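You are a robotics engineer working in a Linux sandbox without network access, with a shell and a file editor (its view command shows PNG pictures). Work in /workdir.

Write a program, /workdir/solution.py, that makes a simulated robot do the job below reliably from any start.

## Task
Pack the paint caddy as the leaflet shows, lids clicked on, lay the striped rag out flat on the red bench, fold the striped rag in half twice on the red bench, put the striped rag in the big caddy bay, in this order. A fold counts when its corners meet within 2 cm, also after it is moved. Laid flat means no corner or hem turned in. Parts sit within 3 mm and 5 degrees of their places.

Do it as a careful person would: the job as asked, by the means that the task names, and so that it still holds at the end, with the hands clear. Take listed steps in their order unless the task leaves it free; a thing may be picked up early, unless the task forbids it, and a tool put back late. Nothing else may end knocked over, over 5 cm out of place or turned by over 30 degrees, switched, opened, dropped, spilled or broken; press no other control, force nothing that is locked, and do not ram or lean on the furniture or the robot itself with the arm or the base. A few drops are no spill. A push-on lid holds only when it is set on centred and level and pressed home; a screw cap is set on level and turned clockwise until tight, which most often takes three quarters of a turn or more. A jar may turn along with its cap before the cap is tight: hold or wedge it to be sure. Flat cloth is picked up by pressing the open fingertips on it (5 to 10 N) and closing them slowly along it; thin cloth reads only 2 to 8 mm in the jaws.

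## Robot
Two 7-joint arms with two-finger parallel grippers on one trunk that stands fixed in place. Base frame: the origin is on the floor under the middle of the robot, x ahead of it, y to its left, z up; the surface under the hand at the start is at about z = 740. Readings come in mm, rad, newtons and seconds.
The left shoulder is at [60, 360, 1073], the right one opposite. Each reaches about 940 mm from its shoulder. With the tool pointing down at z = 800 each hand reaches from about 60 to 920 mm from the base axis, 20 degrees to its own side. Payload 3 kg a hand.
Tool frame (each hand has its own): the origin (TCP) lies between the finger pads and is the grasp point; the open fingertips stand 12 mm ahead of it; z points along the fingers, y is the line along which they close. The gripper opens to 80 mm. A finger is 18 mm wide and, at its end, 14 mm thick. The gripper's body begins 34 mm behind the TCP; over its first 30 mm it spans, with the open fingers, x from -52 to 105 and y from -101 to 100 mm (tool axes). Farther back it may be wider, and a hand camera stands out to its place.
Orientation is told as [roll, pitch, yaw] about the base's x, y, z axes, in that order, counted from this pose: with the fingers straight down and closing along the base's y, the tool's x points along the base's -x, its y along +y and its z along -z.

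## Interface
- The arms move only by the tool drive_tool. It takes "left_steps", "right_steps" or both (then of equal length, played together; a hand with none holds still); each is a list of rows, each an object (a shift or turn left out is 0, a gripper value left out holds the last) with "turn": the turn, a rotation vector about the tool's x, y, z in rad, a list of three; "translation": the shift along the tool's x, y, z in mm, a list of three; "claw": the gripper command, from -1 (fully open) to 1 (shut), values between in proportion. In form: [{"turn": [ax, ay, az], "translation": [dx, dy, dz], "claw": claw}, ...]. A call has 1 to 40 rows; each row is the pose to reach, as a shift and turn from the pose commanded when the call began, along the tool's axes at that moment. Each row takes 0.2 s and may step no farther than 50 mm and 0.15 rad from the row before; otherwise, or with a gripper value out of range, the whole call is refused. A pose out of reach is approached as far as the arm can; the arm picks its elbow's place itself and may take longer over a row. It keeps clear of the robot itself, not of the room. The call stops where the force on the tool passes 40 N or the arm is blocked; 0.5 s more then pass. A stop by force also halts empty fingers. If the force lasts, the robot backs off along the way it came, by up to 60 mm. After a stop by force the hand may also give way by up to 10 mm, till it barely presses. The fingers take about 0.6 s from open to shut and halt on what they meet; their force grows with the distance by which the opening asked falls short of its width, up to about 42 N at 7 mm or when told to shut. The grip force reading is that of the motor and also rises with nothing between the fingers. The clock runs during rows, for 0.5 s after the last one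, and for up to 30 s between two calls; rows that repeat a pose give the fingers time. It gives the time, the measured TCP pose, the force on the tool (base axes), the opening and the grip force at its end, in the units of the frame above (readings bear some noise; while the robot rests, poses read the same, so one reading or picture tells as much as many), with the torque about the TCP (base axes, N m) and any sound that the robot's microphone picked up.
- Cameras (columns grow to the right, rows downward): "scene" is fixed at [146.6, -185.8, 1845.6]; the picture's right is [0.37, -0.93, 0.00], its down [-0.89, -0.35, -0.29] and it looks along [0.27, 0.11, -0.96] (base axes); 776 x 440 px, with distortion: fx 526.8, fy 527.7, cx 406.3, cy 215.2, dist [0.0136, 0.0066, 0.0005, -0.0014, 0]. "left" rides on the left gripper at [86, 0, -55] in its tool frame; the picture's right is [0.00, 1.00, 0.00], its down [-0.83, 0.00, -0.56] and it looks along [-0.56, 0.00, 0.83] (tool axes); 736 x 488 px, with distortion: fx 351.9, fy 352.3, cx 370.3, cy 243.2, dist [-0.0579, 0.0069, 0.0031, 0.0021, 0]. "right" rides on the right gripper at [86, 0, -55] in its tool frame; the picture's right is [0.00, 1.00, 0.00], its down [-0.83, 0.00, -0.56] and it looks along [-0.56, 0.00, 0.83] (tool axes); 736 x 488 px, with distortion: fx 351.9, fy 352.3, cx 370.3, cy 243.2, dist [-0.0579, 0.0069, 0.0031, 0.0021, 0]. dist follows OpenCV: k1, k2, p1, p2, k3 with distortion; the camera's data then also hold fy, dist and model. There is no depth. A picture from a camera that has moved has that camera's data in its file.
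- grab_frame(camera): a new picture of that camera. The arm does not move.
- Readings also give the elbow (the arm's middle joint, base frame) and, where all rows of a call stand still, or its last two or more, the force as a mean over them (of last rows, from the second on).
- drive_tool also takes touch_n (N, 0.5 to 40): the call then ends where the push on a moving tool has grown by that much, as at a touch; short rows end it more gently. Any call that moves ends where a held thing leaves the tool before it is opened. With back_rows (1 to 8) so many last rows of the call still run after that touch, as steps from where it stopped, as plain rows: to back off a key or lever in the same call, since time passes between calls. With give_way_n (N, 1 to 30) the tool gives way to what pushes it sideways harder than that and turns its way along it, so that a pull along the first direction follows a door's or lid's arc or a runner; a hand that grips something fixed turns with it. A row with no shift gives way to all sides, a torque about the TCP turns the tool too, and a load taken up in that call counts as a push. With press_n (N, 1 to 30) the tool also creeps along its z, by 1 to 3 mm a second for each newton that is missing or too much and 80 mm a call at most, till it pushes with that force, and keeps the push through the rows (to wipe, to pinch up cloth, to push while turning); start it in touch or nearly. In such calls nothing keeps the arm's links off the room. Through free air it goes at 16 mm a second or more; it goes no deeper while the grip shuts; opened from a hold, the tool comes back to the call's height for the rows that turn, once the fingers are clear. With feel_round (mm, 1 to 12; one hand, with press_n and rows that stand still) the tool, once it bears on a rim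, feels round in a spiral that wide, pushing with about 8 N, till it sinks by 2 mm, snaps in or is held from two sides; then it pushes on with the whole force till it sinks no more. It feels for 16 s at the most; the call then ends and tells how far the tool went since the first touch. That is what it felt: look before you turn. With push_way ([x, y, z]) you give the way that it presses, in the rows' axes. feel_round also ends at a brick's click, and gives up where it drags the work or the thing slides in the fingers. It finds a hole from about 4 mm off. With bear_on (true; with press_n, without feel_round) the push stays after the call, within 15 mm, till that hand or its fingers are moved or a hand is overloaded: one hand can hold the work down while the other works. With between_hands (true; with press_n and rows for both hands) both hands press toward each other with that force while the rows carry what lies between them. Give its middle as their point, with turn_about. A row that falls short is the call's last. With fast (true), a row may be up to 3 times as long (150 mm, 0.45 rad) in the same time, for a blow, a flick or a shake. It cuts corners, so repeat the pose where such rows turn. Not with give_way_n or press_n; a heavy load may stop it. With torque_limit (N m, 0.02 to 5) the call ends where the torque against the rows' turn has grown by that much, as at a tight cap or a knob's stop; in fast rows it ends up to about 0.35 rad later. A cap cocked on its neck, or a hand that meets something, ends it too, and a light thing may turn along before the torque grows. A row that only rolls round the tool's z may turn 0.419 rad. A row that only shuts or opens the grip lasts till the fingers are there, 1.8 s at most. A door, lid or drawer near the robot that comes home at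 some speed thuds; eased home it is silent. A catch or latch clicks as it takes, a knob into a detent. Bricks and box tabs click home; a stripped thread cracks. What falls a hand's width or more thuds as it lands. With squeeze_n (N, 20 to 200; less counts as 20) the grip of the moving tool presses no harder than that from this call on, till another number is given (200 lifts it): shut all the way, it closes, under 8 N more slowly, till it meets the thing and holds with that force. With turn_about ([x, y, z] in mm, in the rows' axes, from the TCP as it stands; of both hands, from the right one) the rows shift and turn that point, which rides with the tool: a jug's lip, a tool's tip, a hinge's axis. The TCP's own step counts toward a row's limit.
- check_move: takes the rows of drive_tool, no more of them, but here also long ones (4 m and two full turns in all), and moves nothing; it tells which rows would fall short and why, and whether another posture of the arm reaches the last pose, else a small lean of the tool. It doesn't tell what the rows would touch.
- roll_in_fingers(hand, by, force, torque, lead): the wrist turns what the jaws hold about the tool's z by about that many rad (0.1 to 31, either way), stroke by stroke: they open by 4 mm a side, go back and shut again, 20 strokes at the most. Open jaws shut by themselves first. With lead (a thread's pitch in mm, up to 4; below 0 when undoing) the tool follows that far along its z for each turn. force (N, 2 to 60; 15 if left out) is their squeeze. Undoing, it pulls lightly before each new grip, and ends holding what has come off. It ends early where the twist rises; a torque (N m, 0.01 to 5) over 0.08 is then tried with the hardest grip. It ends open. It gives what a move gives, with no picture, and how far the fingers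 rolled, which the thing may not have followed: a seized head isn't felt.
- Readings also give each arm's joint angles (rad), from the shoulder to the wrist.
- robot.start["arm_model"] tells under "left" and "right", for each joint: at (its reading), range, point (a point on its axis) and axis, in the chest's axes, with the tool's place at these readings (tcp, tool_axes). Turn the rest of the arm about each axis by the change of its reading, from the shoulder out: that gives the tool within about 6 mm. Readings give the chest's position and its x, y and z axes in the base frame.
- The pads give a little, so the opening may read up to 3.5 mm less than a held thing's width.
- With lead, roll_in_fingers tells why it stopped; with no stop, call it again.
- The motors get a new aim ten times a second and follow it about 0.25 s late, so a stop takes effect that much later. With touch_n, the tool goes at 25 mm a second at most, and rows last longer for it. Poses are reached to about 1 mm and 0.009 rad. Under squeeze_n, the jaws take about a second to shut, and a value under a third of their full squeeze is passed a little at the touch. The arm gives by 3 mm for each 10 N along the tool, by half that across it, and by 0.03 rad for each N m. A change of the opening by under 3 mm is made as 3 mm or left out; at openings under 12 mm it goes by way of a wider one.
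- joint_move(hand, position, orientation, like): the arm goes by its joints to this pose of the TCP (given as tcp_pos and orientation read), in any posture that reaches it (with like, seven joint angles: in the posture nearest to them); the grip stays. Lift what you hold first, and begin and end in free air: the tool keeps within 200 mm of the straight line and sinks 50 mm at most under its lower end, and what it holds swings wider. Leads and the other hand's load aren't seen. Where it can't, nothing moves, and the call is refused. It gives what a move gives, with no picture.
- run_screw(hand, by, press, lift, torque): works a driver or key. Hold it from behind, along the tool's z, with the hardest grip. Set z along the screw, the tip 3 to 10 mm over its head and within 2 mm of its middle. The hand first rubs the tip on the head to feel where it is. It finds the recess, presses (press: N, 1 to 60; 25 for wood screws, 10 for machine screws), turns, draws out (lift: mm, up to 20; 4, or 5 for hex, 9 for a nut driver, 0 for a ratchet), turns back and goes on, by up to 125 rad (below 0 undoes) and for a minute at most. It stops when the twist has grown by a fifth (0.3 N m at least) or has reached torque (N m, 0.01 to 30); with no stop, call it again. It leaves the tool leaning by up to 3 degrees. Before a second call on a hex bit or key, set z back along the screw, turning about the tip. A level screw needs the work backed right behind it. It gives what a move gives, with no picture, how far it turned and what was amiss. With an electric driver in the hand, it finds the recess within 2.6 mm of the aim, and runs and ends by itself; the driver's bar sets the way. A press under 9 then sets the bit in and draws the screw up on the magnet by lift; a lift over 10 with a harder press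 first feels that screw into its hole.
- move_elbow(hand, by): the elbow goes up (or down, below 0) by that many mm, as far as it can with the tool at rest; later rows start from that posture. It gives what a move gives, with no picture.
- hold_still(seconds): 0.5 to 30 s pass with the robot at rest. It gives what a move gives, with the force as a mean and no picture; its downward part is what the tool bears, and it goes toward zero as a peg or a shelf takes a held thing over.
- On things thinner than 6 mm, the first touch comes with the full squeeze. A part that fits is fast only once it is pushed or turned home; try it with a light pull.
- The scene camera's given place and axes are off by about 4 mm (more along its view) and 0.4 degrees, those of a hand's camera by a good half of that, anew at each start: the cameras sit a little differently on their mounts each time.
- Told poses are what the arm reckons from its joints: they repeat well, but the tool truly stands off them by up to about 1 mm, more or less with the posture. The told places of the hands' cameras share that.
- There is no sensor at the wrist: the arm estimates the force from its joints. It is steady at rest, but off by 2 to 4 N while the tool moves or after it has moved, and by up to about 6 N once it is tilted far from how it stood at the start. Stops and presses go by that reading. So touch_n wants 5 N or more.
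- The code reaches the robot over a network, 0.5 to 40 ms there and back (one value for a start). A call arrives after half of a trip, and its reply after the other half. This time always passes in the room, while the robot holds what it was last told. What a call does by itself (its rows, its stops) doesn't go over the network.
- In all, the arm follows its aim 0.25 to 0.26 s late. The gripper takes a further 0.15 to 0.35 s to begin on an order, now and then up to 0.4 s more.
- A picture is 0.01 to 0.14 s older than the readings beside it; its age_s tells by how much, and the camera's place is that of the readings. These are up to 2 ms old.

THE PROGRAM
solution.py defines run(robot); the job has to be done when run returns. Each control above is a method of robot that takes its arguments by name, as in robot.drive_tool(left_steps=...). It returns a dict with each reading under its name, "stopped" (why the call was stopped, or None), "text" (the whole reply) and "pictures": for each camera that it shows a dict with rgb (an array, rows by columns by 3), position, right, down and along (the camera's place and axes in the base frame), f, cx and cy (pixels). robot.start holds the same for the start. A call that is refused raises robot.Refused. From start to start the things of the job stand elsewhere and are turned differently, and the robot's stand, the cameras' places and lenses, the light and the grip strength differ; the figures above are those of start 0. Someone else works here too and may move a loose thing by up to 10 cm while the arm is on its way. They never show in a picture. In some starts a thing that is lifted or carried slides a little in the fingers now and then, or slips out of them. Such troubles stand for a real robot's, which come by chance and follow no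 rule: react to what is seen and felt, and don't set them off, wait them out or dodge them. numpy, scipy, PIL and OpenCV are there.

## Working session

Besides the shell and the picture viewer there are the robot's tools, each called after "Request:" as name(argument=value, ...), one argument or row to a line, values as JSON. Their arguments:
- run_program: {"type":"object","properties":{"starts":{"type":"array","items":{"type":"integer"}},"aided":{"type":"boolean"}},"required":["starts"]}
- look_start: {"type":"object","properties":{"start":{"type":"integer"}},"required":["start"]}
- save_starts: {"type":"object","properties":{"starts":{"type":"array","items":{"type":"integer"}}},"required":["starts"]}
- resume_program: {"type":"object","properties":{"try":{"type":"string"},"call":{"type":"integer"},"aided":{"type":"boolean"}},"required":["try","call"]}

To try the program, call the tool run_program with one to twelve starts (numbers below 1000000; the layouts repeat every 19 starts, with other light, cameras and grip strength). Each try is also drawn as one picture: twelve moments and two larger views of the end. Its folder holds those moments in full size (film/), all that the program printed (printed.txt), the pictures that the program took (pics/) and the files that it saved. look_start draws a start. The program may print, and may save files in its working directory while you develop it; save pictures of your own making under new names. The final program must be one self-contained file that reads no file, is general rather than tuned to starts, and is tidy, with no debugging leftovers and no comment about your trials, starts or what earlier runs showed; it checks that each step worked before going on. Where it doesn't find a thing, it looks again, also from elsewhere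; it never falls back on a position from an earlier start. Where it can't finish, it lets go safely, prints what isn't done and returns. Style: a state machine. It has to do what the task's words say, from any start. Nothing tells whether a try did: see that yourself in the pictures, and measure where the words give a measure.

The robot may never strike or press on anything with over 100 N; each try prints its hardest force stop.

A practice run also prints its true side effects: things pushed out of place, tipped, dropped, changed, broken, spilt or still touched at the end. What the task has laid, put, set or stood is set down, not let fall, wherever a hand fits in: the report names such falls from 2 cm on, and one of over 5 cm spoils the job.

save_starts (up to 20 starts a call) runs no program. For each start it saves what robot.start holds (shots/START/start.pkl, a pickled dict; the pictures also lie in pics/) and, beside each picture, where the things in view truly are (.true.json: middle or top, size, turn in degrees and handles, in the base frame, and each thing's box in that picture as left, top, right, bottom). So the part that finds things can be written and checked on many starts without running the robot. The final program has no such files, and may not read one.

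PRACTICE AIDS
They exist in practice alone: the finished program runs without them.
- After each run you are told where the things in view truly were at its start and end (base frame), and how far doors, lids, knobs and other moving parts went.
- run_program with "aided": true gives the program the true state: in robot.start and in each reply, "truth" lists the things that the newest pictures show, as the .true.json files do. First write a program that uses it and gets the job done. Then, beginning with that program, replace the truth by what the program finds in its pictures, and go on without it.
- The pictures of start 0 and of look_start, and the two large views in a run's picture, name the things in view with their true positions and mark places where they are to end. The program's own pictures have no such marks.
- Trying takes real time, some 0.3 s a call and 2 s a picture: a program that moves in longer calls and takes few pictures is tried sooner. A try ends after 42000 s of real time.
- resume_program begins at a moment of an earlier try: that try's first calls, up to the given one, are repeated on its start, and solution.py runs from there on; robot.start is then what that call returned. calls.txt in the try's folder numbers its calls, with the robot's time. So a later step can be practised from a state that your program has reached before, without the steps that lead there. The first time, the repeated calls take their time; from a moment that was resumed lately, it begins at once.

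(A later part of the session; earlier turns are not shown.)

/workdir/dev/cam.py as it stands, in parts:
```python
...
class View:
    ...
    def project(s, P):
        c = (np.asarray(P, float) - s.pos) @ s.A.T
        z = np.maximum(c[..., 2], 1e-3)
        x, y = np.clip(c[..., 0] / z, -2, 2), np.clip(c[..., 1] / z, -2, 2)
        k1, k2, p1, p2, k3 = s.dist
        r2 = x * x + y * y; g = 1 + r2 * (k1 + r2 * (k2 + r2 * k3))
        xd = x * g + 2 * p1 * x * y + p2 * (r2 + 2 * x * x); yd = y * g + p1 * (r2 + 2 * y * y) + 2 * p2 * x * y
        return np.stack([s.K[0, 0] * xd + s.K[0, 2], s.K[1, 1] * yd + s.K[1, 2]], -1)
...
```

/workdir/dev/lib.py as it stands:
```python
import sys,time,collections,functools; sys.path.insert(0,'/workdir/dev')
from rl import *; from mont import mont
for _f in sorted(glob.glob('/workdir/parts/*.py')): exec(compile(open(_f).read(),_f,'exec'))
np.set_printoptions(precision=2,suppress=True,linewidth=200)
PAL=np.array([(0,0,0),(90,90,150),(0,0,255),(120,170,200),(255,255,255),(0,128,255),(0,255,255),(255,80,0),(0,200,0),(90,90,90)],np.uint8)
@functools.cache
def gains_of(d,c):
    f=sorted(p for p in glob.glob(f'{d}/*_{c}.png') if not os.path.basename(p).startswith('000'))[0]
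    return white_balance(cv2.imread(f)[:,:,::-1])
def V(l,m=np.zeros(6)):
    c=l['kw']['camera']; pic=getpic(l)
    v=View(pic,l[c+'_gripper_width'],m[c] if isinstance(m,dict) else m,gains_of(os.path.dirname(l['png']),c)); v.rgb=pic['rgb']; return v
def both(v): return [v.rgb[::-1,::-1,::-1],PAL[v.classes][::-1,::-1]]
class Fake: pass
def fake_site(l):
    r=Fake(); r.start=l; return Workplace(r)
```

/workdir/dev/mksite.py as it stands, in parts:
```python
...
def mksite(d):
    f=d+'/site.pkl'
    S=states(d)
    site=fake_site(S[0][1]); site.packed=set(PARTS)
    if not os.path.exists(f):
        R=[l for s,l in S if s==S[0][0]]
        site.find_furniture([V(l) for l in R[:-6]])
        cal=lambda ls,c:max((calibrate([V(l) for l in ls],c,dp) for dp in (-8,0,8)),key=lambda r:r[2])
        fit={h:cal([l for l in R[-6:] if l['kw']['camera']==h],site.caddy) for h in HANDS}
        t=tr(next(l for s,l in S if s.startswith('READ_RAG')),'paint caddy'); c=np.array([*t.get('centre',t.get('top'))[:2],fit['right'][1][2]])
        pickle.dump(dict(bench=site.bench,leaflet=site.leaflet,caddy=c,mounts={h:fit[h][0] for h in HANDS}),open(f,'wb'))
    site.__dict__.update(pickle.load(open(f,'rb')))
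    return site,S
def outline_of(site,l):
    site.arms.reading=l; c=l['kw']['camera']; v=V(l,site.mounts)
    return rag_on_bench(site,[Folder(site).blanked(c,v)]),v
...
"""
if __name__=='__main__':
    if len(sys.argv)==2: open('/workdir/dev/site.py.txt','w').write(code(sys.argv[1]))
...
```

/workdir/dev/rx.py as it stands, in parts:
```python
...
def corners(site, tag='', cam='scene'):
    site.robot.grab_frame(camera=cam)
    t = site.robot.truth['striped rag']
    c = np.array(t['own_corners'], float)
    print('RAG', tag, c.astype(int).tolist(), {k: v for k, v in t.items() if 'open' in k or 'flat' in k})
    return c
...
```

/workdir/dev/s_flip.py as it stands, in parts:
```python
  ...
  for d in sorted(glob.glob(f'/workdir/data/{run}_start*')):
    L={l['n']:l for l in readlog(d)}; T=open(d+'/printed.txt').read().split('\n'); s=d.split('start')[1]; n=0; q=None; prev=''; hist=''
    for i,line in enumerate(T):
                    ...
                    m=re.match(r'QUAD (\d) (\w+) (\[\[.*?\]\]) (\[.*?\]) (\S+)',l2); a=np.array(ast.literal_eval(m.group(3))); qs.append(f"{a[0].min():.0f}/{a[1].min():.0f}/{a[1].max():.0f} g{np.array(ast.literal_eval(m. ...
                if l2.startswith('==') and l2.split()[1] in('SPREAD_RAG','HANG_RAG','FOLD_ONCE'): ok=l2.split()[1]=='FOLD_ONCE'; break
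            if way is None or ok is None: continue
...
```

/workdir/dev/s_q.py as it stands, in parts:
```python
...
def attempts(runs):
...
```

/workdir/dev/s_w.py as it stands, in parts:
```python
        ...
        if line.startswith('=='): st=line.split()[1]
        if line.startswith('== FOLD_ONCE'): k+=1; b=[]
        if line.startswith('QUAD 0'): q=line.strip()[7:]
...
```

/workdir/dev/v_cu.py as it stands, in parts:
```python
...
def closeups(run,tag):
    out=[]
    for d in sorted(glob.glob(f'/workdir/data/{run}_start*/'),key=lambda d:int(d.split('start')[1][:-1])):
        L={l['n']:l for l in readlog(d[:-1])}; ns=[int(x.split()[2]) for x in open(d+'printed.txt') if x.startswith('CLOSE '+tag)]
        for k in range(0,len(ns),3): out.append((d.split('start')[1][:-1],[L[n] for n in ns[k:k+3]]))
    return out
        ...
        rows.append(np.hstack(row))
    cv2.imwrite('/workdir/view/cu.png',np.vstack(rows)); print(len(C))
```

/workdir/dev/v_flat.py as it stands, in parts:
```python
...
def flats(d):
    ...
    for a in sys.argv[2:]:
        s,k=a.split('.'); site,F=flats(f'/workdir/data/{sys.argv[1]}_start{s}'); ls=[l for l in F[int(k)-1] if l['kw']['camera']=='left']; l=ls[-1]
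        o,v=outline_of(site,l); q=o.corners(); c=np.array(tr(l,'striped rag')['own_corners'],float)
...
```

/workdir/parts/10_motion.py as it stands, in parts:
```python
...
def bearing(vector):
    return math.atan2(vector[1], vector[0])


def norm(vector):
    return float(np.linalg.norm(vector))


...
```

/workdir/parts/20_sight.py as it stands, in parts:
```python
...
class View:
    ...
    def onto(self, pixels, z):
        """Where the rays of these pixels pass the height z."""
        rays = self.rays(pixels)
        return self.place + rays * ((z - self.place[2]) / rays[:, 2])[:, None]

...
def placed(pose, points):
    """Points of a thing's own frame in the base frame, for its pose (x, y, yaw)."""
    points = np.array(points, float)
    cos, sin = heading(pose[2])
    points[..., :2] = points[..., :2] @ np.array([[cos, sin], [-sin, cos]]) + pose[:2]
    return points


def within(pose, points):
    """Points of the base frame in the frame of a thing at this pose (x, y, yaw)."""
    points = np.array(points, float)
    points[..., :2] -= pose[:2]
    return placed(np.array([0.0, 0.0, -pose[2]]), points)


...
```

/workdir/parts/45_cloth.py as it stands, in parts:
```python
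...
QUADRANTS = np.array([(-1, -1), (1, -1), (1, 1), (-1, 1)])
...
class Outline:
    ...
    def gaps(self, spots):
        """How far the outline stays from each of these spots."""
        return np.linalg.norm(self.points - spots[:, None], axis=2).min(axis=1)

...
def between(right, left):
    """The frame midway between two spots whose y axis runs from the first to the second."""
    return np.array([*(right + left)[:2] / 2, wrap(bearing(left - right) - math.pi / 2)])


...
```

```bash
cd /workdir/dev; cat > s_pre.py <<'E'
from v_flat import *
I=lambda a:' '.join('%3d'%v for v in np.ravel(np.round(a)))
R=[]
for run in sys.argv[1:]:
  AS=attempts([run]); cache={}
  for A in AS:
    if 'stroked1' not in A: continue
    d=f"/workdir/data/{run}_start{A['s']}"
    if d not in cache: cache[d]=flats(d)
    site,F=cache[d]; ls=[l for l in F[A['k']-1] if l['kw']['camera']=='left']
    best=None
    for l in ls[::-1]:
        try: o,v=outline_of(site,l)
        except Setback: continue
        if best is None or o.area>best[0].area: best=o,l
    o,l=best; q=o.corners(); c=np.array(tr(l,'striped rag')['own_corners'],float)
    c=c[[np.linalg.norm(c[:,:2]-p,axis=1).argmin() for p in q]]
    fr=between((q[0]+q[1])/2,(q[2]+q[3])/2); off=(within(fr,q)-within(fr,c[:,:2]))*QUADRANTS
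    R.append(dict(A=A,off=off,z=c[:,2]-740,gaps=o.gaps(q),q=q,c=c,png=l['png'],d=d,n=l['n']))
pickle.dump(R,open('/workdir/data/pre.pkl','wb'))
for nm,(s,t,ts,tb) in (('near',(1,0,1,0)),('far',(2,3,2,3))):
    print(nm)
    for r in sorted(R,key=lambda r:np.linalg.norm(r['off'][s])):
        A=r['A']; c=A['stroked1']
        print(A['run'],f"{A['s']:>3}.{A['k']} src {I(r['off'][s])} z{r['z'][s]:3.0f} g{r['gaps'][s]:3.0f} tgt {I(r['off'][t])} z{r['z'][t]:3.0f} g{r['gaps'][t]:3.0f} | held {I(A['over1'][ts]-A['hands1'][1 if nm=='near' else 0])} | end {I((c[ts]-c[tb])[:2])} z {I(c[[tb,ts],2])}")
E
python3 s_pre.py 034 041
```

```text
near
041 139.1 src  -1   0 z  2 g  1 tgt   6   4 z  1 g  8 | held   5 -25  -4 | end  -3  -3 z   1   8
041 148.1 src  -1   0 z  1 g  2 tgt   3  -3 z  1 g  3 | held   9 -25  -4 | end   6   4 z   1  20
041 150.1 src  -1   1 z  1 g  5 tgt  14  13 z  1 g 12 | held  12 -32  -8 | end -20 -18 z   1  11
034 127.3 src  -1   1 z  1 g  4 tgt   8  -1 z  7 g  3 | held   7 -28  -3 | end   8   1 z   3  19
034  78.1 src   1   2 z  1 g  6 tgt   1   7 z  1 g  9 | held  -5 -18   9 | end  15   4 z   3   4
041 145.3 src  -1   2 z  2 g  4 tgt   5  12 z 17 g  7 | held   7 -27 -12 | end  -2  -4 z   8  11
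034 114.1 src   1   2 z  1 g  3 tgt   1  12 z 10 g  4 | held   5 -28 -11 | end   0 -14 z   3  10
034 127.1 src  -3   1 z  4 g  2 tgt   7   5 z 18 g  2 | held  13 -31 -12 | end   1  -9 z   5   7
041 150.2 src  -1   3 z  5 g  4 tgt  -3   1 z  1 g  2 | held  12 -27  -3 | end   2  -1 z   1   7
034 130.2 src   1   3 z  8 g  2 tgt   5   6 z  1 g  9 | held  12 -30  -6 | end   4 -12 z   1   4
041 151.2 src   0   3 z  3 g  5 tgt  12  11 z 20 g  8 | held  15 -24 -11 | end  -3   4 z  10   9
034 117.2 src   3   0 z  1 g  3 tgt  -1   0 z  1 g  5 | held  11 -30  -9 | end  14 -13 z   1  13
041 145.2 src   0   3 z  4 g  4 tgt   1   5 z 13 g  2 | held  11 -29 -10 | end   3  -7 z   8  19
034  96.3 src  -1   4 z  3 g  5 tgt   8  22 z 21 g 17 | held   1 -21   1 | end   7 -12 z   6  16
034  78.2 src   4   2 z  7 g  4 tgt   1   4 z  2 g  6 | held  -6  -8  12 | end  10   4 z   1   4
034 120.1 src   0   4 z  1 g  4 tgt  15  21 z  1 g 16 | held   6 -28 -12 | end -12 -24 z   1  15
041 148.3 src   4   1 z  4 g  4 tgt   1   0 z  5 g  2 | held  15 -31  -6 | end   6   0 z   5  15
034 104.3 src   2   3 z  4 g  4 tgt  18  20 z  9 g 15 | held  15 -24  -6 | end -15 -22 z   5  13
034 104.1 src   4   2 z  1 g  5 tgt   0   4 z  5 g  3 | held  12 -28  -8 | end  12 -12 z   4  13
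041 135.1 src   0   4 z  9 g  1 tgt   5   2 z 10 g  1 | held  13 -25  -9 | end  -3  -2 z   6  13
041 146.2 src   2   4 z  5 g  1 tgt   0   5 z 16 g  1 | held  10 -27  -8 | end   6   5 z   5  18
041 140.1 src   5   0 z  6 g  1 tgt  -2   5 z  1 g  4 | held   9 -29 -11 | end  15  -2 z   1   9
034  96.1 src  -1   5 z  4 g  5 tgt   0   5 z 11 g  3 | held   4 -20  -5 | end  -1  -2 z   4   6
041 145.1 src   4   3 z  6 g  6 tgt  -1   6 z 11 g  3 | held  13 -28  -4 | end   5  -5 z   5  10
041 139.2 src   1   5 z  4 g  3 tgt   1   7 z 10 g  2 | held   9 -14   4 | end -22  19 z  10  11
041 139.3 src   1   5 z  5 g  3 tgt   1  10 z 13 g  2 | held   6 -20  -9 | end  -3   9 z  12  11
041 141.1 src  -1  -5 z  7 g 10 tgt   0   0 z 10 g  1 | held  16 -34  -9 | end   3  -4 z   5  11
041 133.1 src   2   5 z 12 g  3 tgt  -1   2 z  1 g  3 | held  16 -21  -4 | end   6  -2 z   1   2
034 114.3 src   2   5 z  1 g  7 tgt   4   9 z 10 g  4 | held   4 -29 -12 | end  -4  -9 z   3   8
041 137.2 src  -1   5 z 10 g  3 tgt   2   0 z  1 g  7 | held  -4  10   7 | end  -2   8 z   1   5
041 143.1 src   3   4 z  1 g  5 tgt  -1  -1 z  6 g  3 | held   8 -20   8 | end  -4  -1 z   6   8
034  96.2 src  -1   5 z  1 g  7 tgt   6  21 z 20 g 15 | held   8 -19 -11 | end  -2  -5 z  12  18
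034 120.4 src   5   2 z  4 g  3 tgt   4  10 z 10 g  6 | held   1 -18  -1 | end   4  -4 z   5   8
041 137.1 src   4   4 z  3 g  7 tgt   2  -1 z  5 g  5 | held  10 -36   9 | end   3  -1 z   4   4
034  91.1 src   6   2 z 11 g  2 tgt  -3   2 z  1 g  1 | held -17  -8   9 | end   5  -9 z   1   1
034 117.1 src   3   5 z  1 g  6 tgt  -2   0 z  2 g  5 | held  13 -23  -7 | end  10  -7 z   2  13
034 119.1 src   1   6 z 10 g  4 tgt   2   2 z  1 g  7 | held  15 -25  -7 | end   2 -10 z   1   1
034 127.2 src   4  -5 z  1 g  6 tgt   4   5 z  8 g  3 | held  13 -28  -7 | end  23  -6 z   7  26
034  96.4 src   6   1 z 12 g  3 tgt   1   6 z  8 g  6 | held  -4 -17   5 | end  12  -5 z   1   4
034 130.1 src   4   6 z  7 g  4 tgt   5  12 z  1 g 14 | held   4 -23   3 | end   2  -5 z   1   5
034 104.2 src   5   5 z 10 g  3 tgt   2   0 z  2 g  4 | held  16 -19  -2 | end   3  -5 z   3  11
041 135.2 src   0   7 z  5 g  5 tgt   6  13 z 10 g 10 | held  16 -24  -8 | end  -3  -5 z   7  10
041 146.1 src   5   6 z  1 g  9 tgt   5  15 z 22 g  7 | held  10 -27  -9 | end   6 -12 z   7   8
034 125.2 src   4   7 z  1 g  7 tgt   4   4 z  1 g  9 | held   8 -19  -2 | end   3  -7 z   1  13
034 120.5 src   6   6 z  3 g  7 tgt   1   4 z  2 g  6 | held   2 -27 -16 | end  12  10 z   3  13
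034 119.2 src   3   8 z  1 g  8 tgt  -1   8 z  7 g  6 | held   8 -21 -14 | end   9  -8 z   5  11
034 125.1 src   1   9 z 12 g  3 tgt   1   5 z  2 g  7 | held   0 -10   2 | end  -1  -1 z   1   8
034 120.3 src   2   9 z  1 g  8 tgt   6  10 z  1 g 10 | held  -6 -14  10 | end   2 -12 z   1   5
041 151.1 src   2   9 z  2 g 10 tgt   4   5 z 12 g  3 | held   1 -28  -3 | end  10  -4 z   8   9
041 148.2 src   5   8 z  1 g 10 tgt   2  -1 z  1 g  4 | held   9 -25 -10 | end  18   8 z   1  24
034 122.1 src  -4  -9 z  2 g 10 tgt  17  18 z  1 g 13 | held  -6 -25 -17 | end -14 -29 z   1   6
034 114.4 src   2  10 z  1 g 10 tgt   2  15 z 16 g  5 | held  10 -22 -11 | end   0   5 z  10  18
041 140.3 src   5  11 z 12 g  5 tgt  -1   8 z 10 g  4 | held  11 -16  -3 | end   2  -2 z   7   7
034 114.2 src   3  12 z  4 g 11 tgt   0   6 z  4 g  3 | held   4 -12  -6 | end   9   1 z   1  17
041 140.2 src  12  22 z 19 g 12 tgt  -1   2 z  1 g  3 | held  -6  -5  11 | end  11  16 z   1   5
far
041 135.1 src   0   0 z  1 g  2 tgt   1   2 z  1 g  4 | held   6  32  -7 | end   7  -2 z   1  16
041 140.3 src   0   1 z  1 g  2 tgt   4   4 z 16 g  2 | held   9  37 -11 | end  -2   1 z  11  16
041 139.1 src   1   0 z  1 g  4 tgt   3   1 z  1 g  6 | held  10  29  -6 | end   4  -4 z   1  15
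041 150.2 src   0   2 z  3 g  3 tgt   3  11 z 15 g  5 | held   5  26  -2 | end  -3  -2 z  11  12
034  96.4 src   1   2 z  7 g  2 tgt   4   3 z  1 g  5 | held  15  29  -7 | end -14 -14 z   1  15
041 150.1 src  -1   2 z 11 g  1 tgt   6  11 z 17 g  5 | held   0  20   8 | end   1  -4 z   6   7
034 130.2 src  -1   2 z 10 g  2 tgt   1   5 z 10 g  4 | held  16  25  -5 | end  -3 -11 z   4   8
041 146.2 src   3   1 z  8 g  4 tgt  -1   6 z  1 g  9 | held   7  25  -7 | end   0   4 z   1  11
041 140.1 src   1   3 z 11 g  2 tgt  -1  -1 z 10 g  2 | held  14  29  -8 | end   2  -2 z   6   7
034 114.3 src   2   2 z 18 g  1 tgt   5  -3 z  5 g  2 | held -11  15   0 | end   0 -17 z   1   3
034 114.1 src   3   2 z 11 g  2 tgt   8  -3 z 10 g  4 | held  13  29  -1 | end  -4  -6 z   5   9
034 125.2 src   3   1 z 11 g  2 tgt   3   1 z  4 g  5 | held  12  32  -7 | end  -7  -5 z   4   7
034 120.3 src   3  -1 z  1 g  3 tgt   2  -7 z  2 g  1 | held   8  32  -8 | end  -3 -16 z   1  17
034 120.1 src   2   3 z 11 g  2 tgt   0   1 z  3 g  4 | held  12  27  -5 | end  -3  -4 z   1   8
041 139.2 src   4   0 z  1 g  5 tgt   2   2 z  7 g  3 | held  10  30  -8 | end  22   1 z   1  16
041 148.2 src   3   3 z  6 g  2 tgt  -2   3 z  1 g  4 | held  12  28 -10 | end   1  -9 z   1   5
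041 148.1 src   1   4 z  1 g  5 tgt  -1   7 z  1 g  6 | held  11  27 -10 | end   1  -2 z   1  13
034 125.1 src  -2   4 z 15 g  3 tgt   5  -9 z  3 g  6 | held   6  10   3 | end  -7 -32 z   3   2
034  78.2 src   1   5 z  1 g  4 tgt   4   3 z 10 g  2 | held   6  29 -12 | end -11 -13 z   8  13
034 127.2 src   1   5 z  8 g  4 tgt   6   8 z 10 g  7 | held  12  26  -7 | end  -4 -11 z   5  12
034  96.2 src   5   0 z 17 g  1 tgt   1   3 z  6 g  2 | held  -2   5   6 | end  -7  -7 z   4   4
041 137.2 src   2  -4 z  1 g  2 tgt   0   4 z  6 g  3 | held   9  36 -11 | end   6   3 z   1   8
034 120.4 src   1  -5 z  3 g  1 tgt   5   9 z  1 g 14 | held  15  36  -9 | end  -4  11 z   1  17
041 139.3 src  -1  -5 z  1 g  2 tgt   4  -1 z  9 g  1 | held  11  34 -10 | end  21   7 z   4  21
041 140.2 src   1   5 z 15 g  1 tgt   2   5 z 13 g  2 | held  16  28  -7 | end  -2   2 z   9  12
034 117.1 src   5  -1 z  1 g  3 tgt  -3   1 z  1 g  2 | held   8  33 -11 | end  -3  -8 z   1  11
034  91.1 src   2   5 z  5 g  5 tgt   2   3 z  1 g  6 | held  15  23  -8 | end  -6 -16 z   1  15
034 119.1 src   3   5 z 11 g  2 tgt   3  -1 z  1 g  5 | held  14  27  -7 | end  -2  -8 z   1  11
041 145.1 src   4   4 z 12 g  2 tgt   2   5 z  4 g  6 | held  12  26  -3 | end   4   0 z   1  11
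034 127.3 src  -4   4 z  7 g  3 tgt   7   6 z  5 g  5 | held  13  30  -8 | end  -1  -1 z   2  15
034 117.2 src   5   3 z 11 g  2 tgt  -4   2 z  8 g  0 | held  11  32  -8 | end  -7 -12 z   7   4
034 104.2 src   0   6 z 10 g  4 tgt  18  27 z  1 g 17 | held  10  35  -4 | end -25  20 z   3   3
041 151.1 src   6  -1 z  1 g  6 tgt  -5   0 z  1 g  1 | held  -6  12  12 | end  11  -4 z   1  17
041 133.1 src   2   6 z 15 g  1 tgt   9  13 z 23 g  9 | held  -4  -5   6 | end   4  -5 z   4   6
041 146.1 src   6   3 z 12 g  3 tgt  -3   3 z 10 g  2 | held  12  29  -6 | end   2  -8 z   2   8
034  78.1 src  -2   7 z 11 g  3 tgt   4  -1 z  2 g  3 | held  15  23  -7 | end -14 -19 z   3  14
034 127.1 src  -2   7 z 10 g  4 tgt   1   7 z 10 g  5 | held  16  22  -5 | end  -2 -11 z   6   9
041 145.3 src   5   5 z 18 g  1 tgt   5  -1 z  1 g  6 | held  -1   3   1 | end  -7 -25 z   1   1
034 104.1 src   6   5 z 10 g  4 tgt   0   0 z 11 g  2 | held  16  27  -4 | end  -6 -11 z  10   4
034  96.1 src   2   7 z 14 g  3 tgt   0   3 z  2 g  4 | held  -9   6  12 | end  -3  -9 z   1   1
041 148.3 src   4   7 z  1 g  9 tgt  14  19 z  1 g 12 | held  10  27 -12 | end -17  13 z   1  18
034 130.1 src  -8  -1 z  7 g  1 tgt   6  -7 z  9 g  2 | held  14  33  -7 | end -12 -18 z   8   2
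034 114.4 src   8   2 z 20 g  1 tgt   0   2 z 10 g  2 | held  -6  18  10 | end   0   0 z   1   3
034 114.2 src  -8   3 z  2 g  2 tgt   3   2 z  1 g  6 | held   2  30  -1 | end  -9 -10 z   1   9
041 141.1 src   0   9 z  1 g  9 tgt   3   7 z  1 g 10 | held  11  23  -8 | end   2  -5 z   1  14
041 145.2 src   7   7 z 16 g  4 tgt   1   6 z 11 g  2 | held  10  11   3 | end   7 -35 z  11   3
034  96.3 src   8   5 z  8 g  7 tgt   1   4 z  6 g  2 | held   2  15  -3 | end  -4 -14 z   1  11
041 143.1 src   8   7 z 16 g  5 tgt   0   7 z  8 g  6 | held  14  26  -5 | end  -5  -1 z   2  12
041 135.2 src   9   6 z  3 g  7 tgt   2  -4 z  4 g  1 | held  13  13  -3 | end  -5 -18 z   3  15
041 137.1 src  10  -5 z  1 g  4 tgt   1  12 z 12 g  5 | held  24  28  -1 | end  -3  -6 z   8  12
041 151.2 src   5  17 z 16 g  7 tgt  -2   5 z  5 g  4 | held   0   5  -1 | end  18 -20 z   5  13
034 122.1 src  13  19 z  1 g 16 tgt   6   2 z  4 g  5 | held   8  24  -7 | end  -3 -22 z   3  16
034 104.3 src  19  17 z 26 g 11 tgt   1   0 z  7 g  2 | held  -6   4  13 | end   7  -3 z   3   5
034 120.5 src  27  -7 z 14 g 12 tgt  -3   7 z  1 g  9 | held  10  31  12 | end  21  -3 z   1   8
034 119.2 src  30  23 z  1 g 15 tgt   0   1 z 12 g  1 | held   6  11 -11 | end  -5 -17 z   7  19
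```

```bash
cd /workdir/dev; cat > v_hem.py <<'E'
from mksite import *
def after1(d):
    """per fold 1: the pictures taken after the stroke (left, right) and those of the next READ_RAG"""
    site,S=mksite(d); out=[]; last=''; cur=None; prev=''
    for s,l in S:
        if s!=last:
            prev=last
            if s.startswith('FOLD_ONCE'): cur=dict(f=[],r=[]); out.append(cur)
        if s.startswith('FOLD_ONCE'): cur['f'].append(l)
        if s.startswith('READ_RAG') and prev.startswith('FOLD_ONCE'): cur['r'].append(l)
        last=s
    return site,out
def rect(v,fr,x0,x1,y0,y1,cell,z=744):
    g=np.moveaxis(np.mgrid[x0:x1:cell,y0:y1:cell],0,-1); p=placed(fr,np.dstack([g,np.full(g.shape[:2],z)]))
    return cv2.remap(v.rgb[:,:,::-1],v.project(p).astype(np.float32),None,cv2.INTER_CUBIC)
if __name__=='__main__':
    rows=[]
    for a in sys.argv[2:]:
        s,k=a.split('.'); site,F=after1(f'/workdir/data/{sys.argv[1]}_start{s}'); F=F[int(k)-1]
        l=F['r'][0]; c=np.array(tr(l,'striped rag')['own_corners'],float); t=tr(l,'striped rag')
        o=np.argsort(c[:,0]); near,far=c[o[:2]].mean(axis=0),c[o[2:]].mean(axis=0); fr=between(far,near) ; 
        if within(fr,np.array(t['centre'],float))[0]<0: fr=between(near,far)
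        row=[]
        for ll in (l,F['f'][-2],F['f'][-1]):
            v=V(ll,site.mounts); im=rect(v,fr,-25,55,-165,165,0.5)
            for p in within(fr,np.array([v.onto(v.project(p),744)[0] for p in c])): cv2.circle(im,(int((p[1]+165)*2),int((p[0]+25)*2)),3,(0,255,255),1)
            cv2.putText(im,a,(3,14),0,0.5,(0,255,255),1); row.append(im)
        rows.append(np.hstack(row))
    cv2.imwrite('/workdir/view/hem.png',np.vstack(rows))
E
python3 v_hem.py 041 135.1 139.1 139.2 139.3 140.1 148.2 151.1 143.1
```

```text
(no output)
```

View /workdir/view/hem.png

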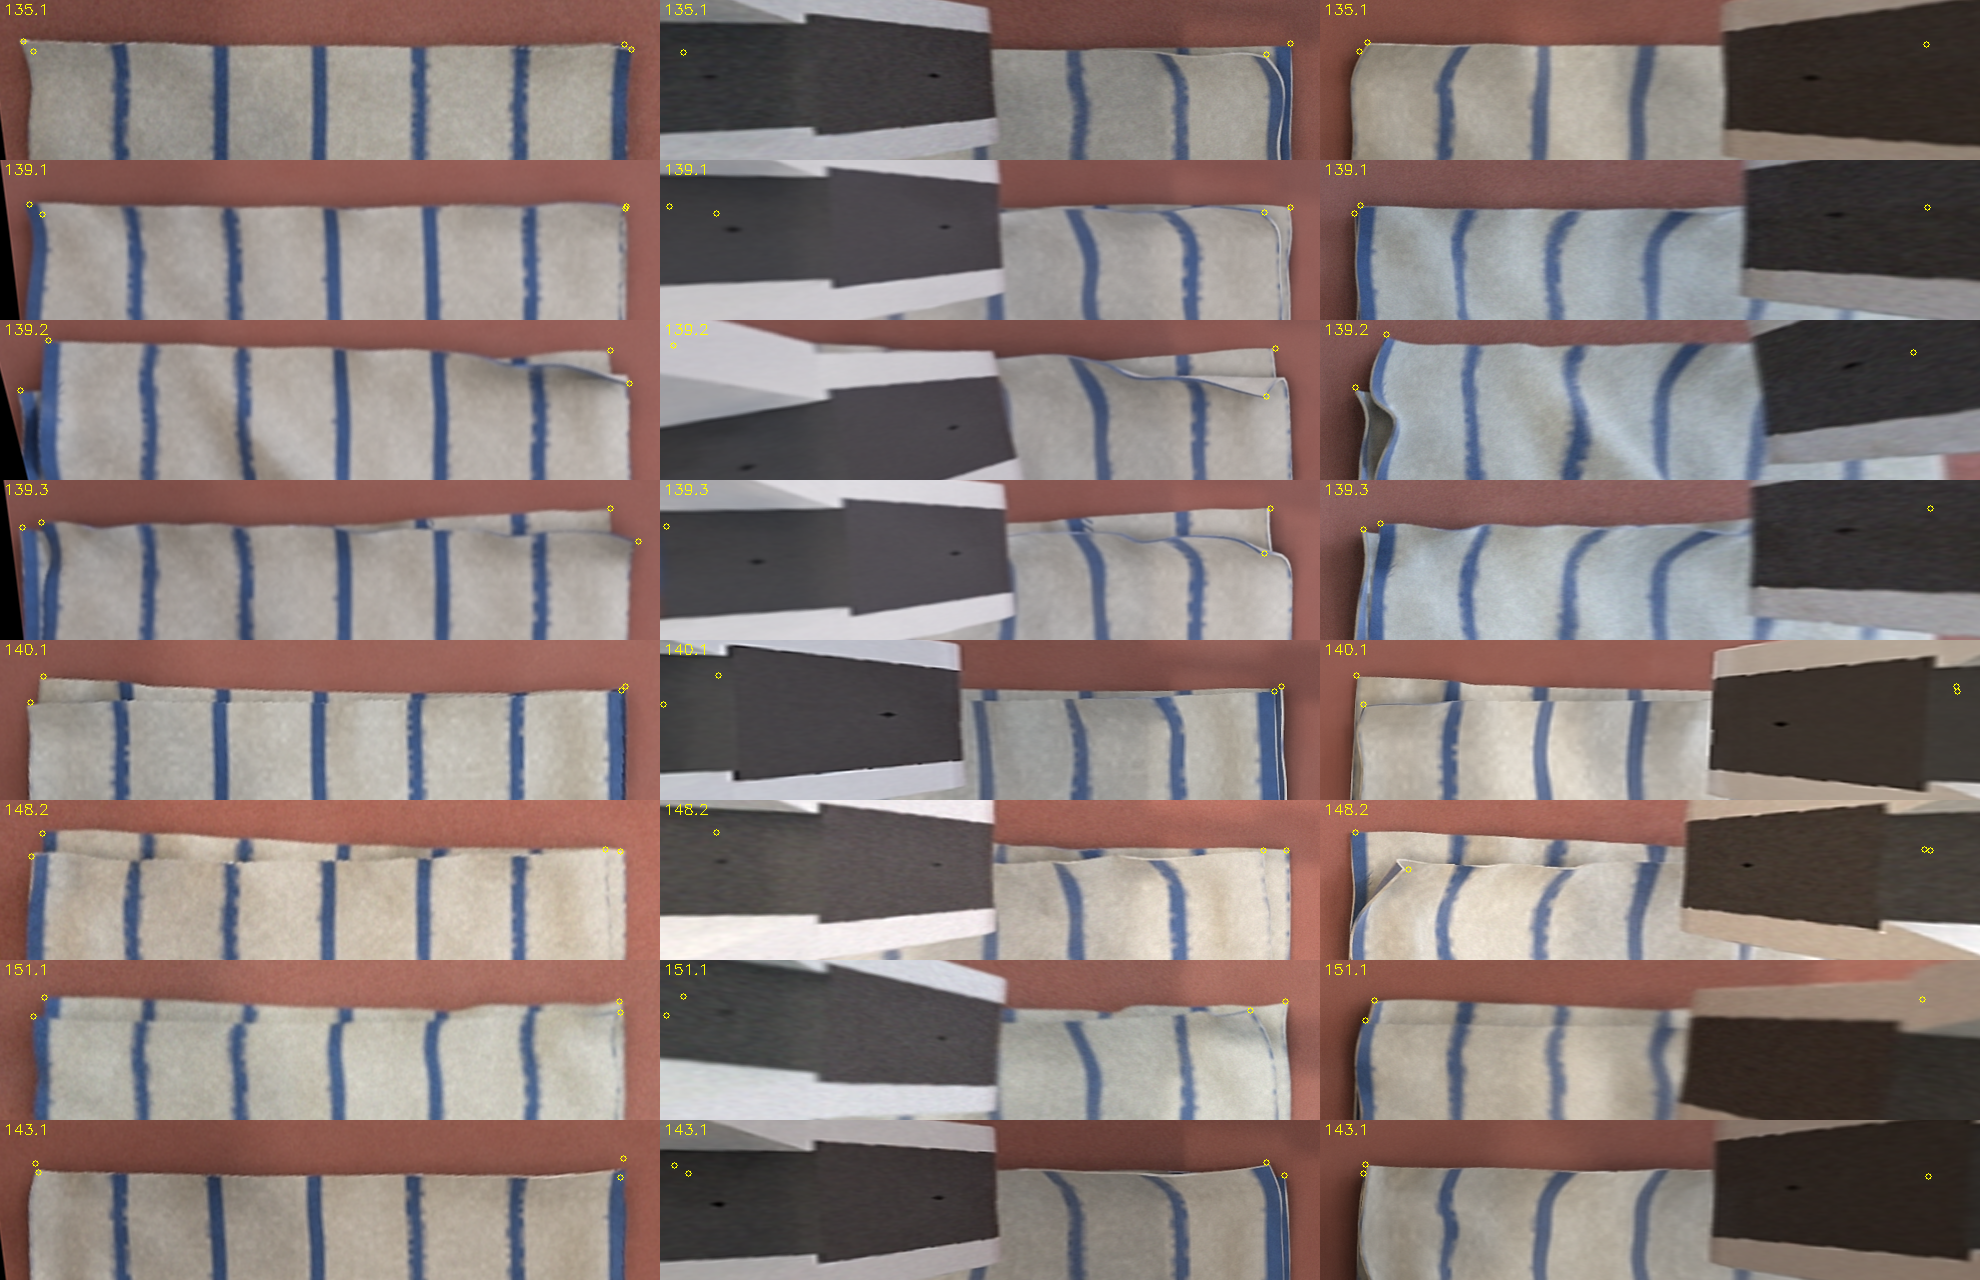

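```bash
cd /workdir/dev; cat v_cu.py; cat > v_c2.py <<'E'
from mksite import *
from v_hem import rect
import re
def closeups(run,tag):
    out=[]
    for d in sorted(glob.glob(f'/workdir/data/{run}_start*')):
        site,S=mksite(d); L={l['n']:l for _,l in S}; k=0; last=None
        for line in open(d+'/printed.txt'):
            if line.startswith('== FOLD_ONCE'): k+=1
            if line.startswith('RAG mid') : pass
            m=re.match(rf'CLOSE {tag} (\d+)',line)
            if m:
                n=int(m.group(1))
                if last is None or n-last>5: out.append(dict(name=f"{d.split('start')[1]}.{k}",site=site,ls=[],run=run))
                out[-1]['ls'].append(L[n]); last=n
    return out
def cframe(l):
    t=tr(l,'striped rag'); c=np.array(t['own_corners'],float); q=np.array(t['corners'],float)[:,:2]; m=c[:,:2].mean(axis=0)
    k=np.linalg.norm(q-m,axis=1).argmin(); a,b=q[(k+1)%4]-q[k],q[k-1]-q[k]
    return c,m,(a,b) if norm(a)<norm(b) else (b,a)
if __name__=='__main__':
    rows=[]
    for C in closeups(sys.argv[1],sys.argv[2])[int(sys.argv[3]):int(sys.argv[4])]:
        c,m,(a,b)=cframe(C['ls'][0]); fr=np.array([*m,bearing(a)]); z=744 if sys.argv[2]=='f2' else 750; row=[]
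        for l in C['ls']:
            v=V(l,C['site'].mounts); im=rect(v,fr,-25,75,-75,25,1/3,z)
            for p,h in zip(within(fr,np.array([v.onto(v.project(p),z)[0] for p in c])),c[:,2]): cv2.circle(im,(int((p[1]+75)*3),int((p[0]+25)*3)),3,(0,255,255),1)
            cv2.putText(im,f"{C['name']} {np.linalg.norm(c[:,None]-c,axis=2).max():.0f}",(3,14),0,0.5,(0,255,255),1); row.append(im)
        rows.append(np.hstack(row))
    if len(rows)%2: rows.append(rows[0]*0)
    cv2.imwrite('/workdir/view/cu.png',np.vstack([np.hstack(rows[k:k+2]) for k in range(0,len(rows),2)]))
E
python3 v_c2.py 041 f2 0 10
```

```text
from lib import *
import re
def closeups(run,tag):
    out=[]
    for d in sorted(glob.glob(f'/workdir/data/{run}_start*/'),key=lambda d:int(d.split('start')[1][:-1])):
        L={l['n']:l for l in readlog(d[:-1])}; ns=[int(x.split()[2]) for x in open(d+'printed.txt') if x.startswith('CLOSE '+tag)]
        for k in range(0,len(ns),3): out.append((d.split('start')[1][:-1],[L[n] for n in ns[k:k+3]]))
    return out
if __name__=='__main__':
    C=closeups(sys.argv[1],sys.argv[2]); rows=[]
    a,b=int(sys.argv[3]),int(sys.argv[4])
    for s,ls in C[a:b]:
        row=[]
        for l in ls:
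            v=V(l); c=np.array(tr(l,'striped rag')['own_corners'],float); p=v.project(c); m=p.mean(0).astype(int)
            im=cv2.copyMakeBorder(v.rgb[...,::-1].copy(),100,100,100,100,cv2.BORDER_CONSTANT)[m[1]+100-70:m[1]+100+70,m[0]+100-90:m[0]+100+90]
            im=cv2.resize(im,None,fx=3,fy=3,interpolation=cv2.INTER_CUBIC)
            for q in p: cv2.circle(im,tuple(((q-m+(90,70))*3+1).astype(int)),3,(0,200,0),1)
            im=im[::-1,::-1].copy()
            cv2.putText(im,f"{s} {np.linalg.norm(c[:,None]-c,axis=2).max():.0f}",(5,20),0,.7,(0,255,255),2); row.append(im)
        rows.append(np.hstack(row))
    cv2.imwrite('/workdir/view/cu.png',np.vstack(rows)); print(len(C))
```

View /workdir/view/cu.png

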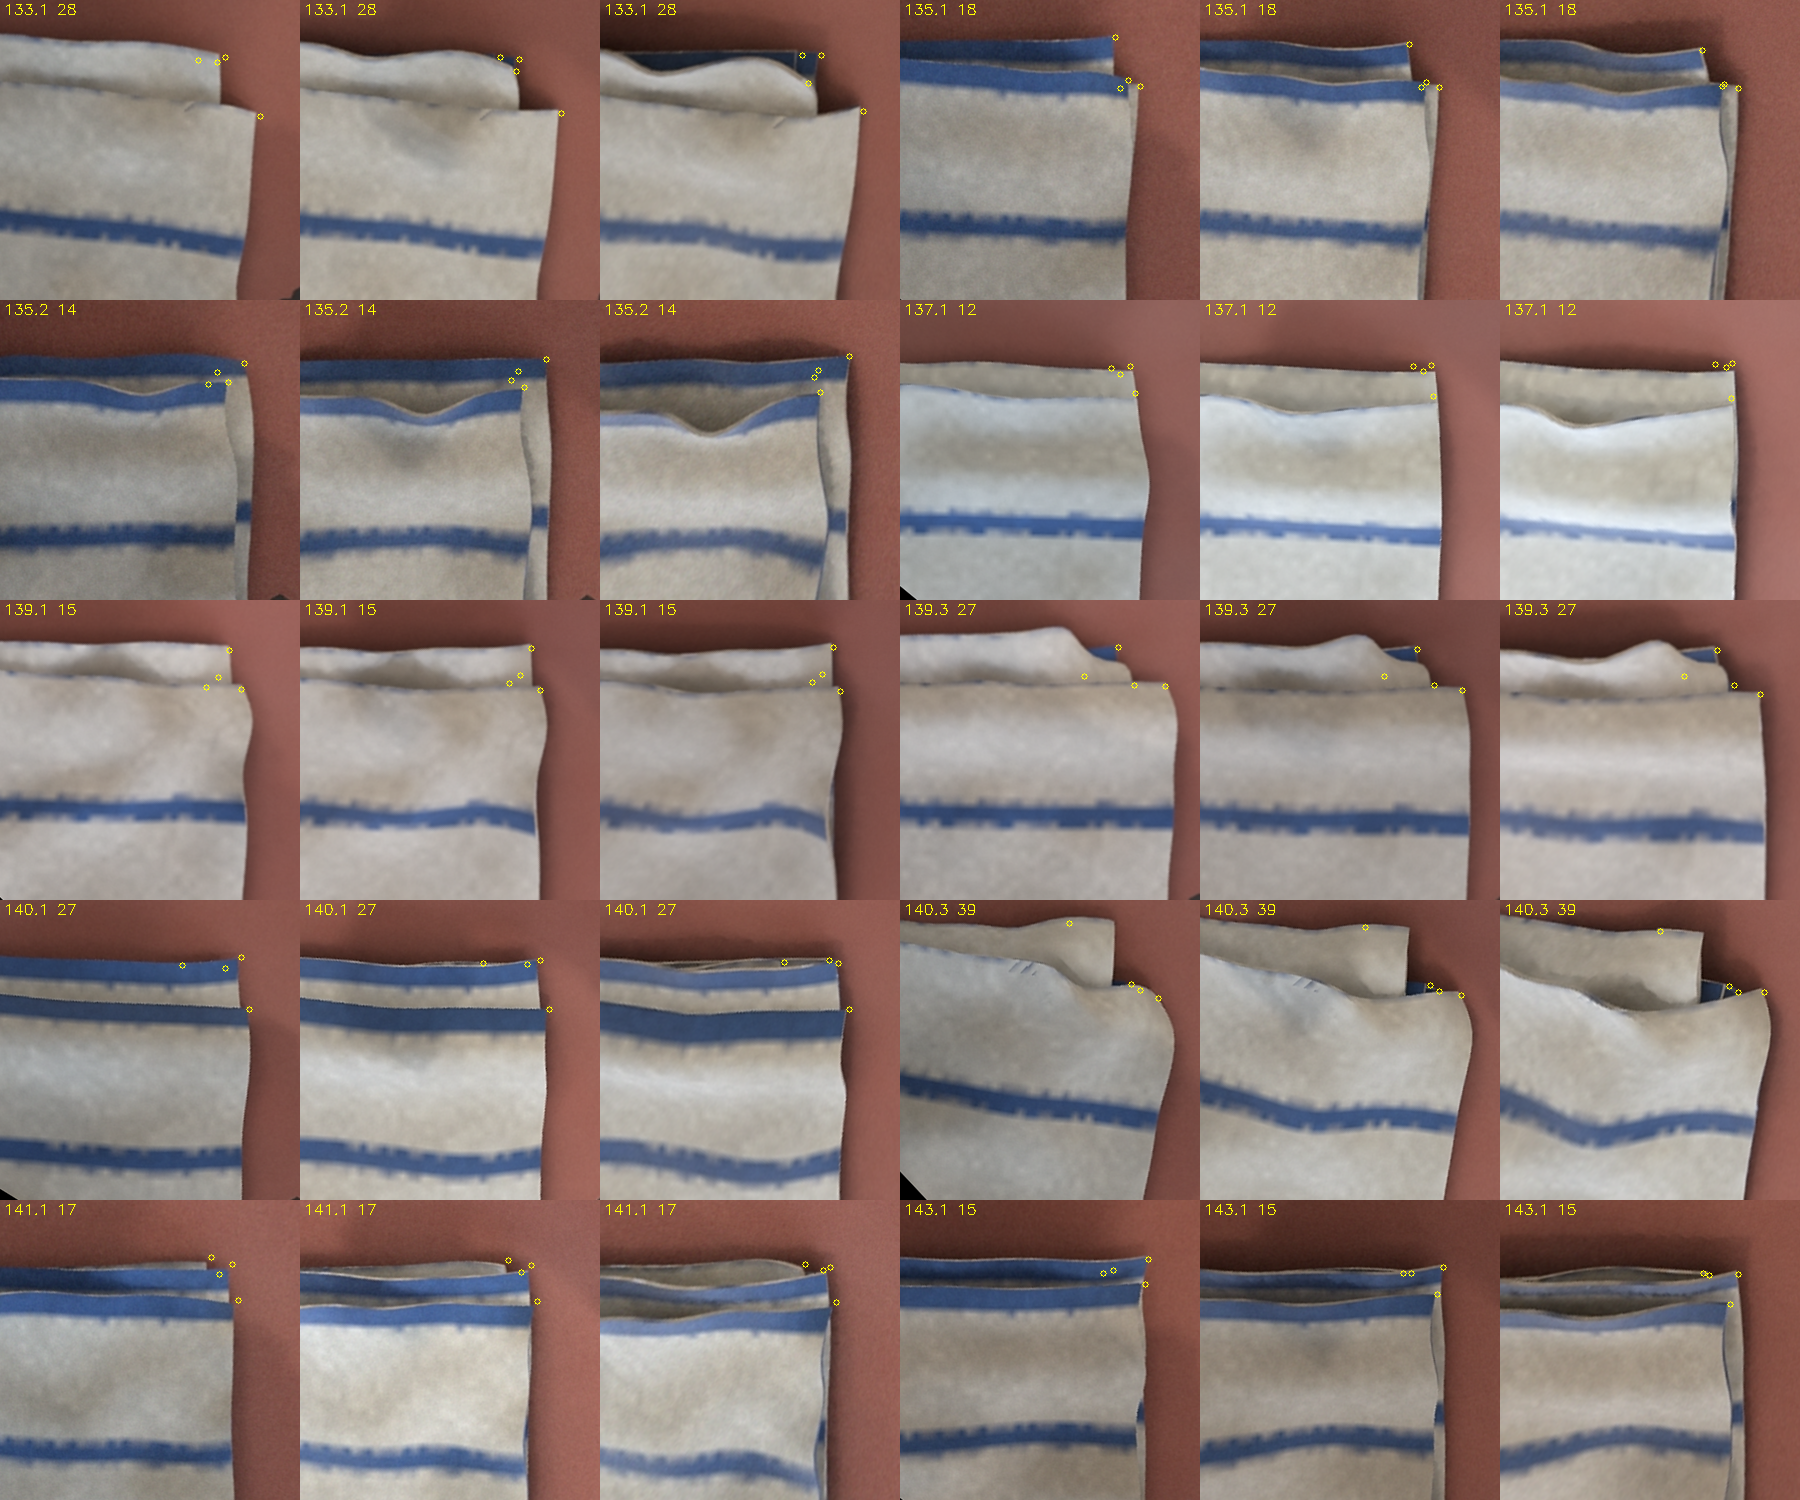

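```bash
cd /workdir/dev; python3 s_q.py 041
```

```text
133.1 flat 435 437 295 291 | F1 301 292 217 218 g   1   2   3   3 near   6  -2 far   4  -5 | F2 154 156 228 232 g  15  17 dx 22 dy 19 xy 29 | B 142 157 219 231 34
135.1 flat 435 439 297 297 | F1 300 300 218 219 g   0   2   2   1 near  -3  -2 far   7  -2 | F2 152 157 228 217 g   3   6 dx 14 dy  9 xy 16 | B 149 152 217 221 14
135.2 flat 434 432 293 299 | F1 300 297 213 223 g   4   1   7   1 near  -3  -5 far  -5 -18 | F2 152 155 223 229 g   8   7 dx  5 dy 13 xy 13 | B 149 150 212 230 26
137.1 flat 435 431 284 298 | F1 298 293 217 214 g   2   4   3   2 near   3  -1 far  -3  -6 | F2 153 150 225 220 g   2   3 dx  8 dy  7 xy  9 | B 148 156 215 220 21
137.2 flat 436 432 294 293 | F1 300 292 215 216 g   2   3   3   2 near  -2   8 far   6   3 | F2 207 153 227 215 g  10   5 dx 180 dy 139 xy 226
139.1 flat 433 436 293 298 | F1 299 300 216 219 g   1   3   3   1 near  -3  -3 far   4  -4 | F2 157 158 226 228 g  10   9 dx 12 dy 10 xy 13 | B 150 151 216 227  9
139.2 flat 433 437 296 294 | F1 298 307 215 224 g   1   1   9  15 near -22  19 far  22   1 | F2 150 170 225 228 g  17   5 dx 44 dy 29 xy 44
139.3 flat 436 436 292 295 | F1 298 306 219 220 g   4   3  11   0 near  -3   9 far  21   7 | F2 159 158 225 234 g  12  17 dx 15 dy 28 xy 29 | B 155 156 216 236 29
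140.1 flat 435 434 295 295 | F1 302 298 216 217 g   4   3   1   5 near  15  -2 far   2  -2 | F2 150 159 227 224 g  15   3 dx 18 dy 20 xy 26 | B 145 151 213 231 28
140.2 flat 435 438 295 293 | F1 301 297 218 218 g   3   1   1   4 near  11  16 far  -2   2 | F2 212 158 232 218 g   4   3 dx 186 dy 139 xy 231
140.3 flat 436 429 297 295 | F1 302 297 217 219 g   3   2   1   2 near   2  -2 far  -2   1 | F2 152 156 223 231 g  12  11 dx 10 dy 32 xy 33 | B 149 167 214 229 40
141.1 flat 425 431 285 297 | F1 299 296 215 217 g   2   3   4   1 near   3  -4 far   2  -5 | F2 153 155 225 219 g   4   2 dx 11 dy  9 xy 14 | B 146 152 218 221 21
143.1 flat 436 438 295 294 | F1 295 297 216 217 g   2   3   2   3 near  -4  -1 far  -5  -1 | F2 151 154 222 227 g  10   2 dx  5 dy 15 xy 15 | B 148 150 216 227 14
145.1 flat 434 437 295 297 | F1 299 297 216 216 g   2   3   1   2 near   5  -5 far   4   0 | F2 153 154 226 223 g   5   0 dx  7 dy 10 xy 12 | B 152 149 219 223 10
145.2 flat 434 434 295 296 | F1 299 303 205 225 g  10  14   6   2 near   3  -7 far   7 -35
145.3 flat 435 429 291 295 | F1 298 295 221 215 g   4   5  11   2 near  -2  -4 far  -7 -25 | F2 153 155 222 220 g   4   5 dx 56 dy  7 xy 56
146.1 flat 435 435 296 296 | F1 298 302 217 219 g   3   4   1   3 near   6 -12 far   2  -8 | F2 159 167 224 214 g   3   5 dx 24 dy 10 xy 25 | B 157 164 212 221 26
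146.2 flat 430 432 294 297 | F1 298 292 220 217 g   2   3   3   1 near   6   5 far   0   4 | F2 149 160 226 221 g   4   5 dx 27 dy  6 xy 28 | B 146 154 216 227 27
148.1 flat 429 434 294 291 | F1 297 295 217 217 g   6   4   2   2 near   6   4 far   1  -2 | F2 143 158 227 222 g   6   7 dx  3 dy  7 xy  7 | B 150 149 219 220  6
148.2 flat 438 434 289 296 | F1 289 305 217 223 g   8   2   2  13 near  18   8 far   1  -9 | F2 146 149 225 228 g   4   3 dx 13 dy 20 xy 24 | B 146 154 214 226 26
148.3 flat 430 437 290 291 | F1 297 296 220 217 g   6   4   1   1 near   6   0 far -17  13 | F2 148 154 223 224 g   5   6 dx 16 dy 11 xy 16 | B 152 150 217 222 17
150.1 flat 420 436 294 290 | F1 300 296 213 221 g   4   1   1   1 near -20 -18 far   1  -4
150.2 flat 432 433 291 293 | F1 303 297 219 214 g   4   4   2   3 near   2  -1 far  -3  -2 | F2 154 151 229 218 g   1   4 dx  8 dy  4 xy  9 | B 151 149 222 218  7
151.1 flat 433 426 301 287 | F1 300 296 213 222 g   3   3   1   5 near  10  -4 far  11  -4 | F2 154 158 227 225 g   9   5 dx 13 dy 19 xy 21 | B 152 152 215 244 52
151.2 flat 437 433 293 294 | F1 299 291 213 221 g   4  17   1   1 near  -3   4 far  18 -20 | F2 140 149 226 229 g   1   9 dx 20 dy 16 xy 21 | B 143 159 215 230 30
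```

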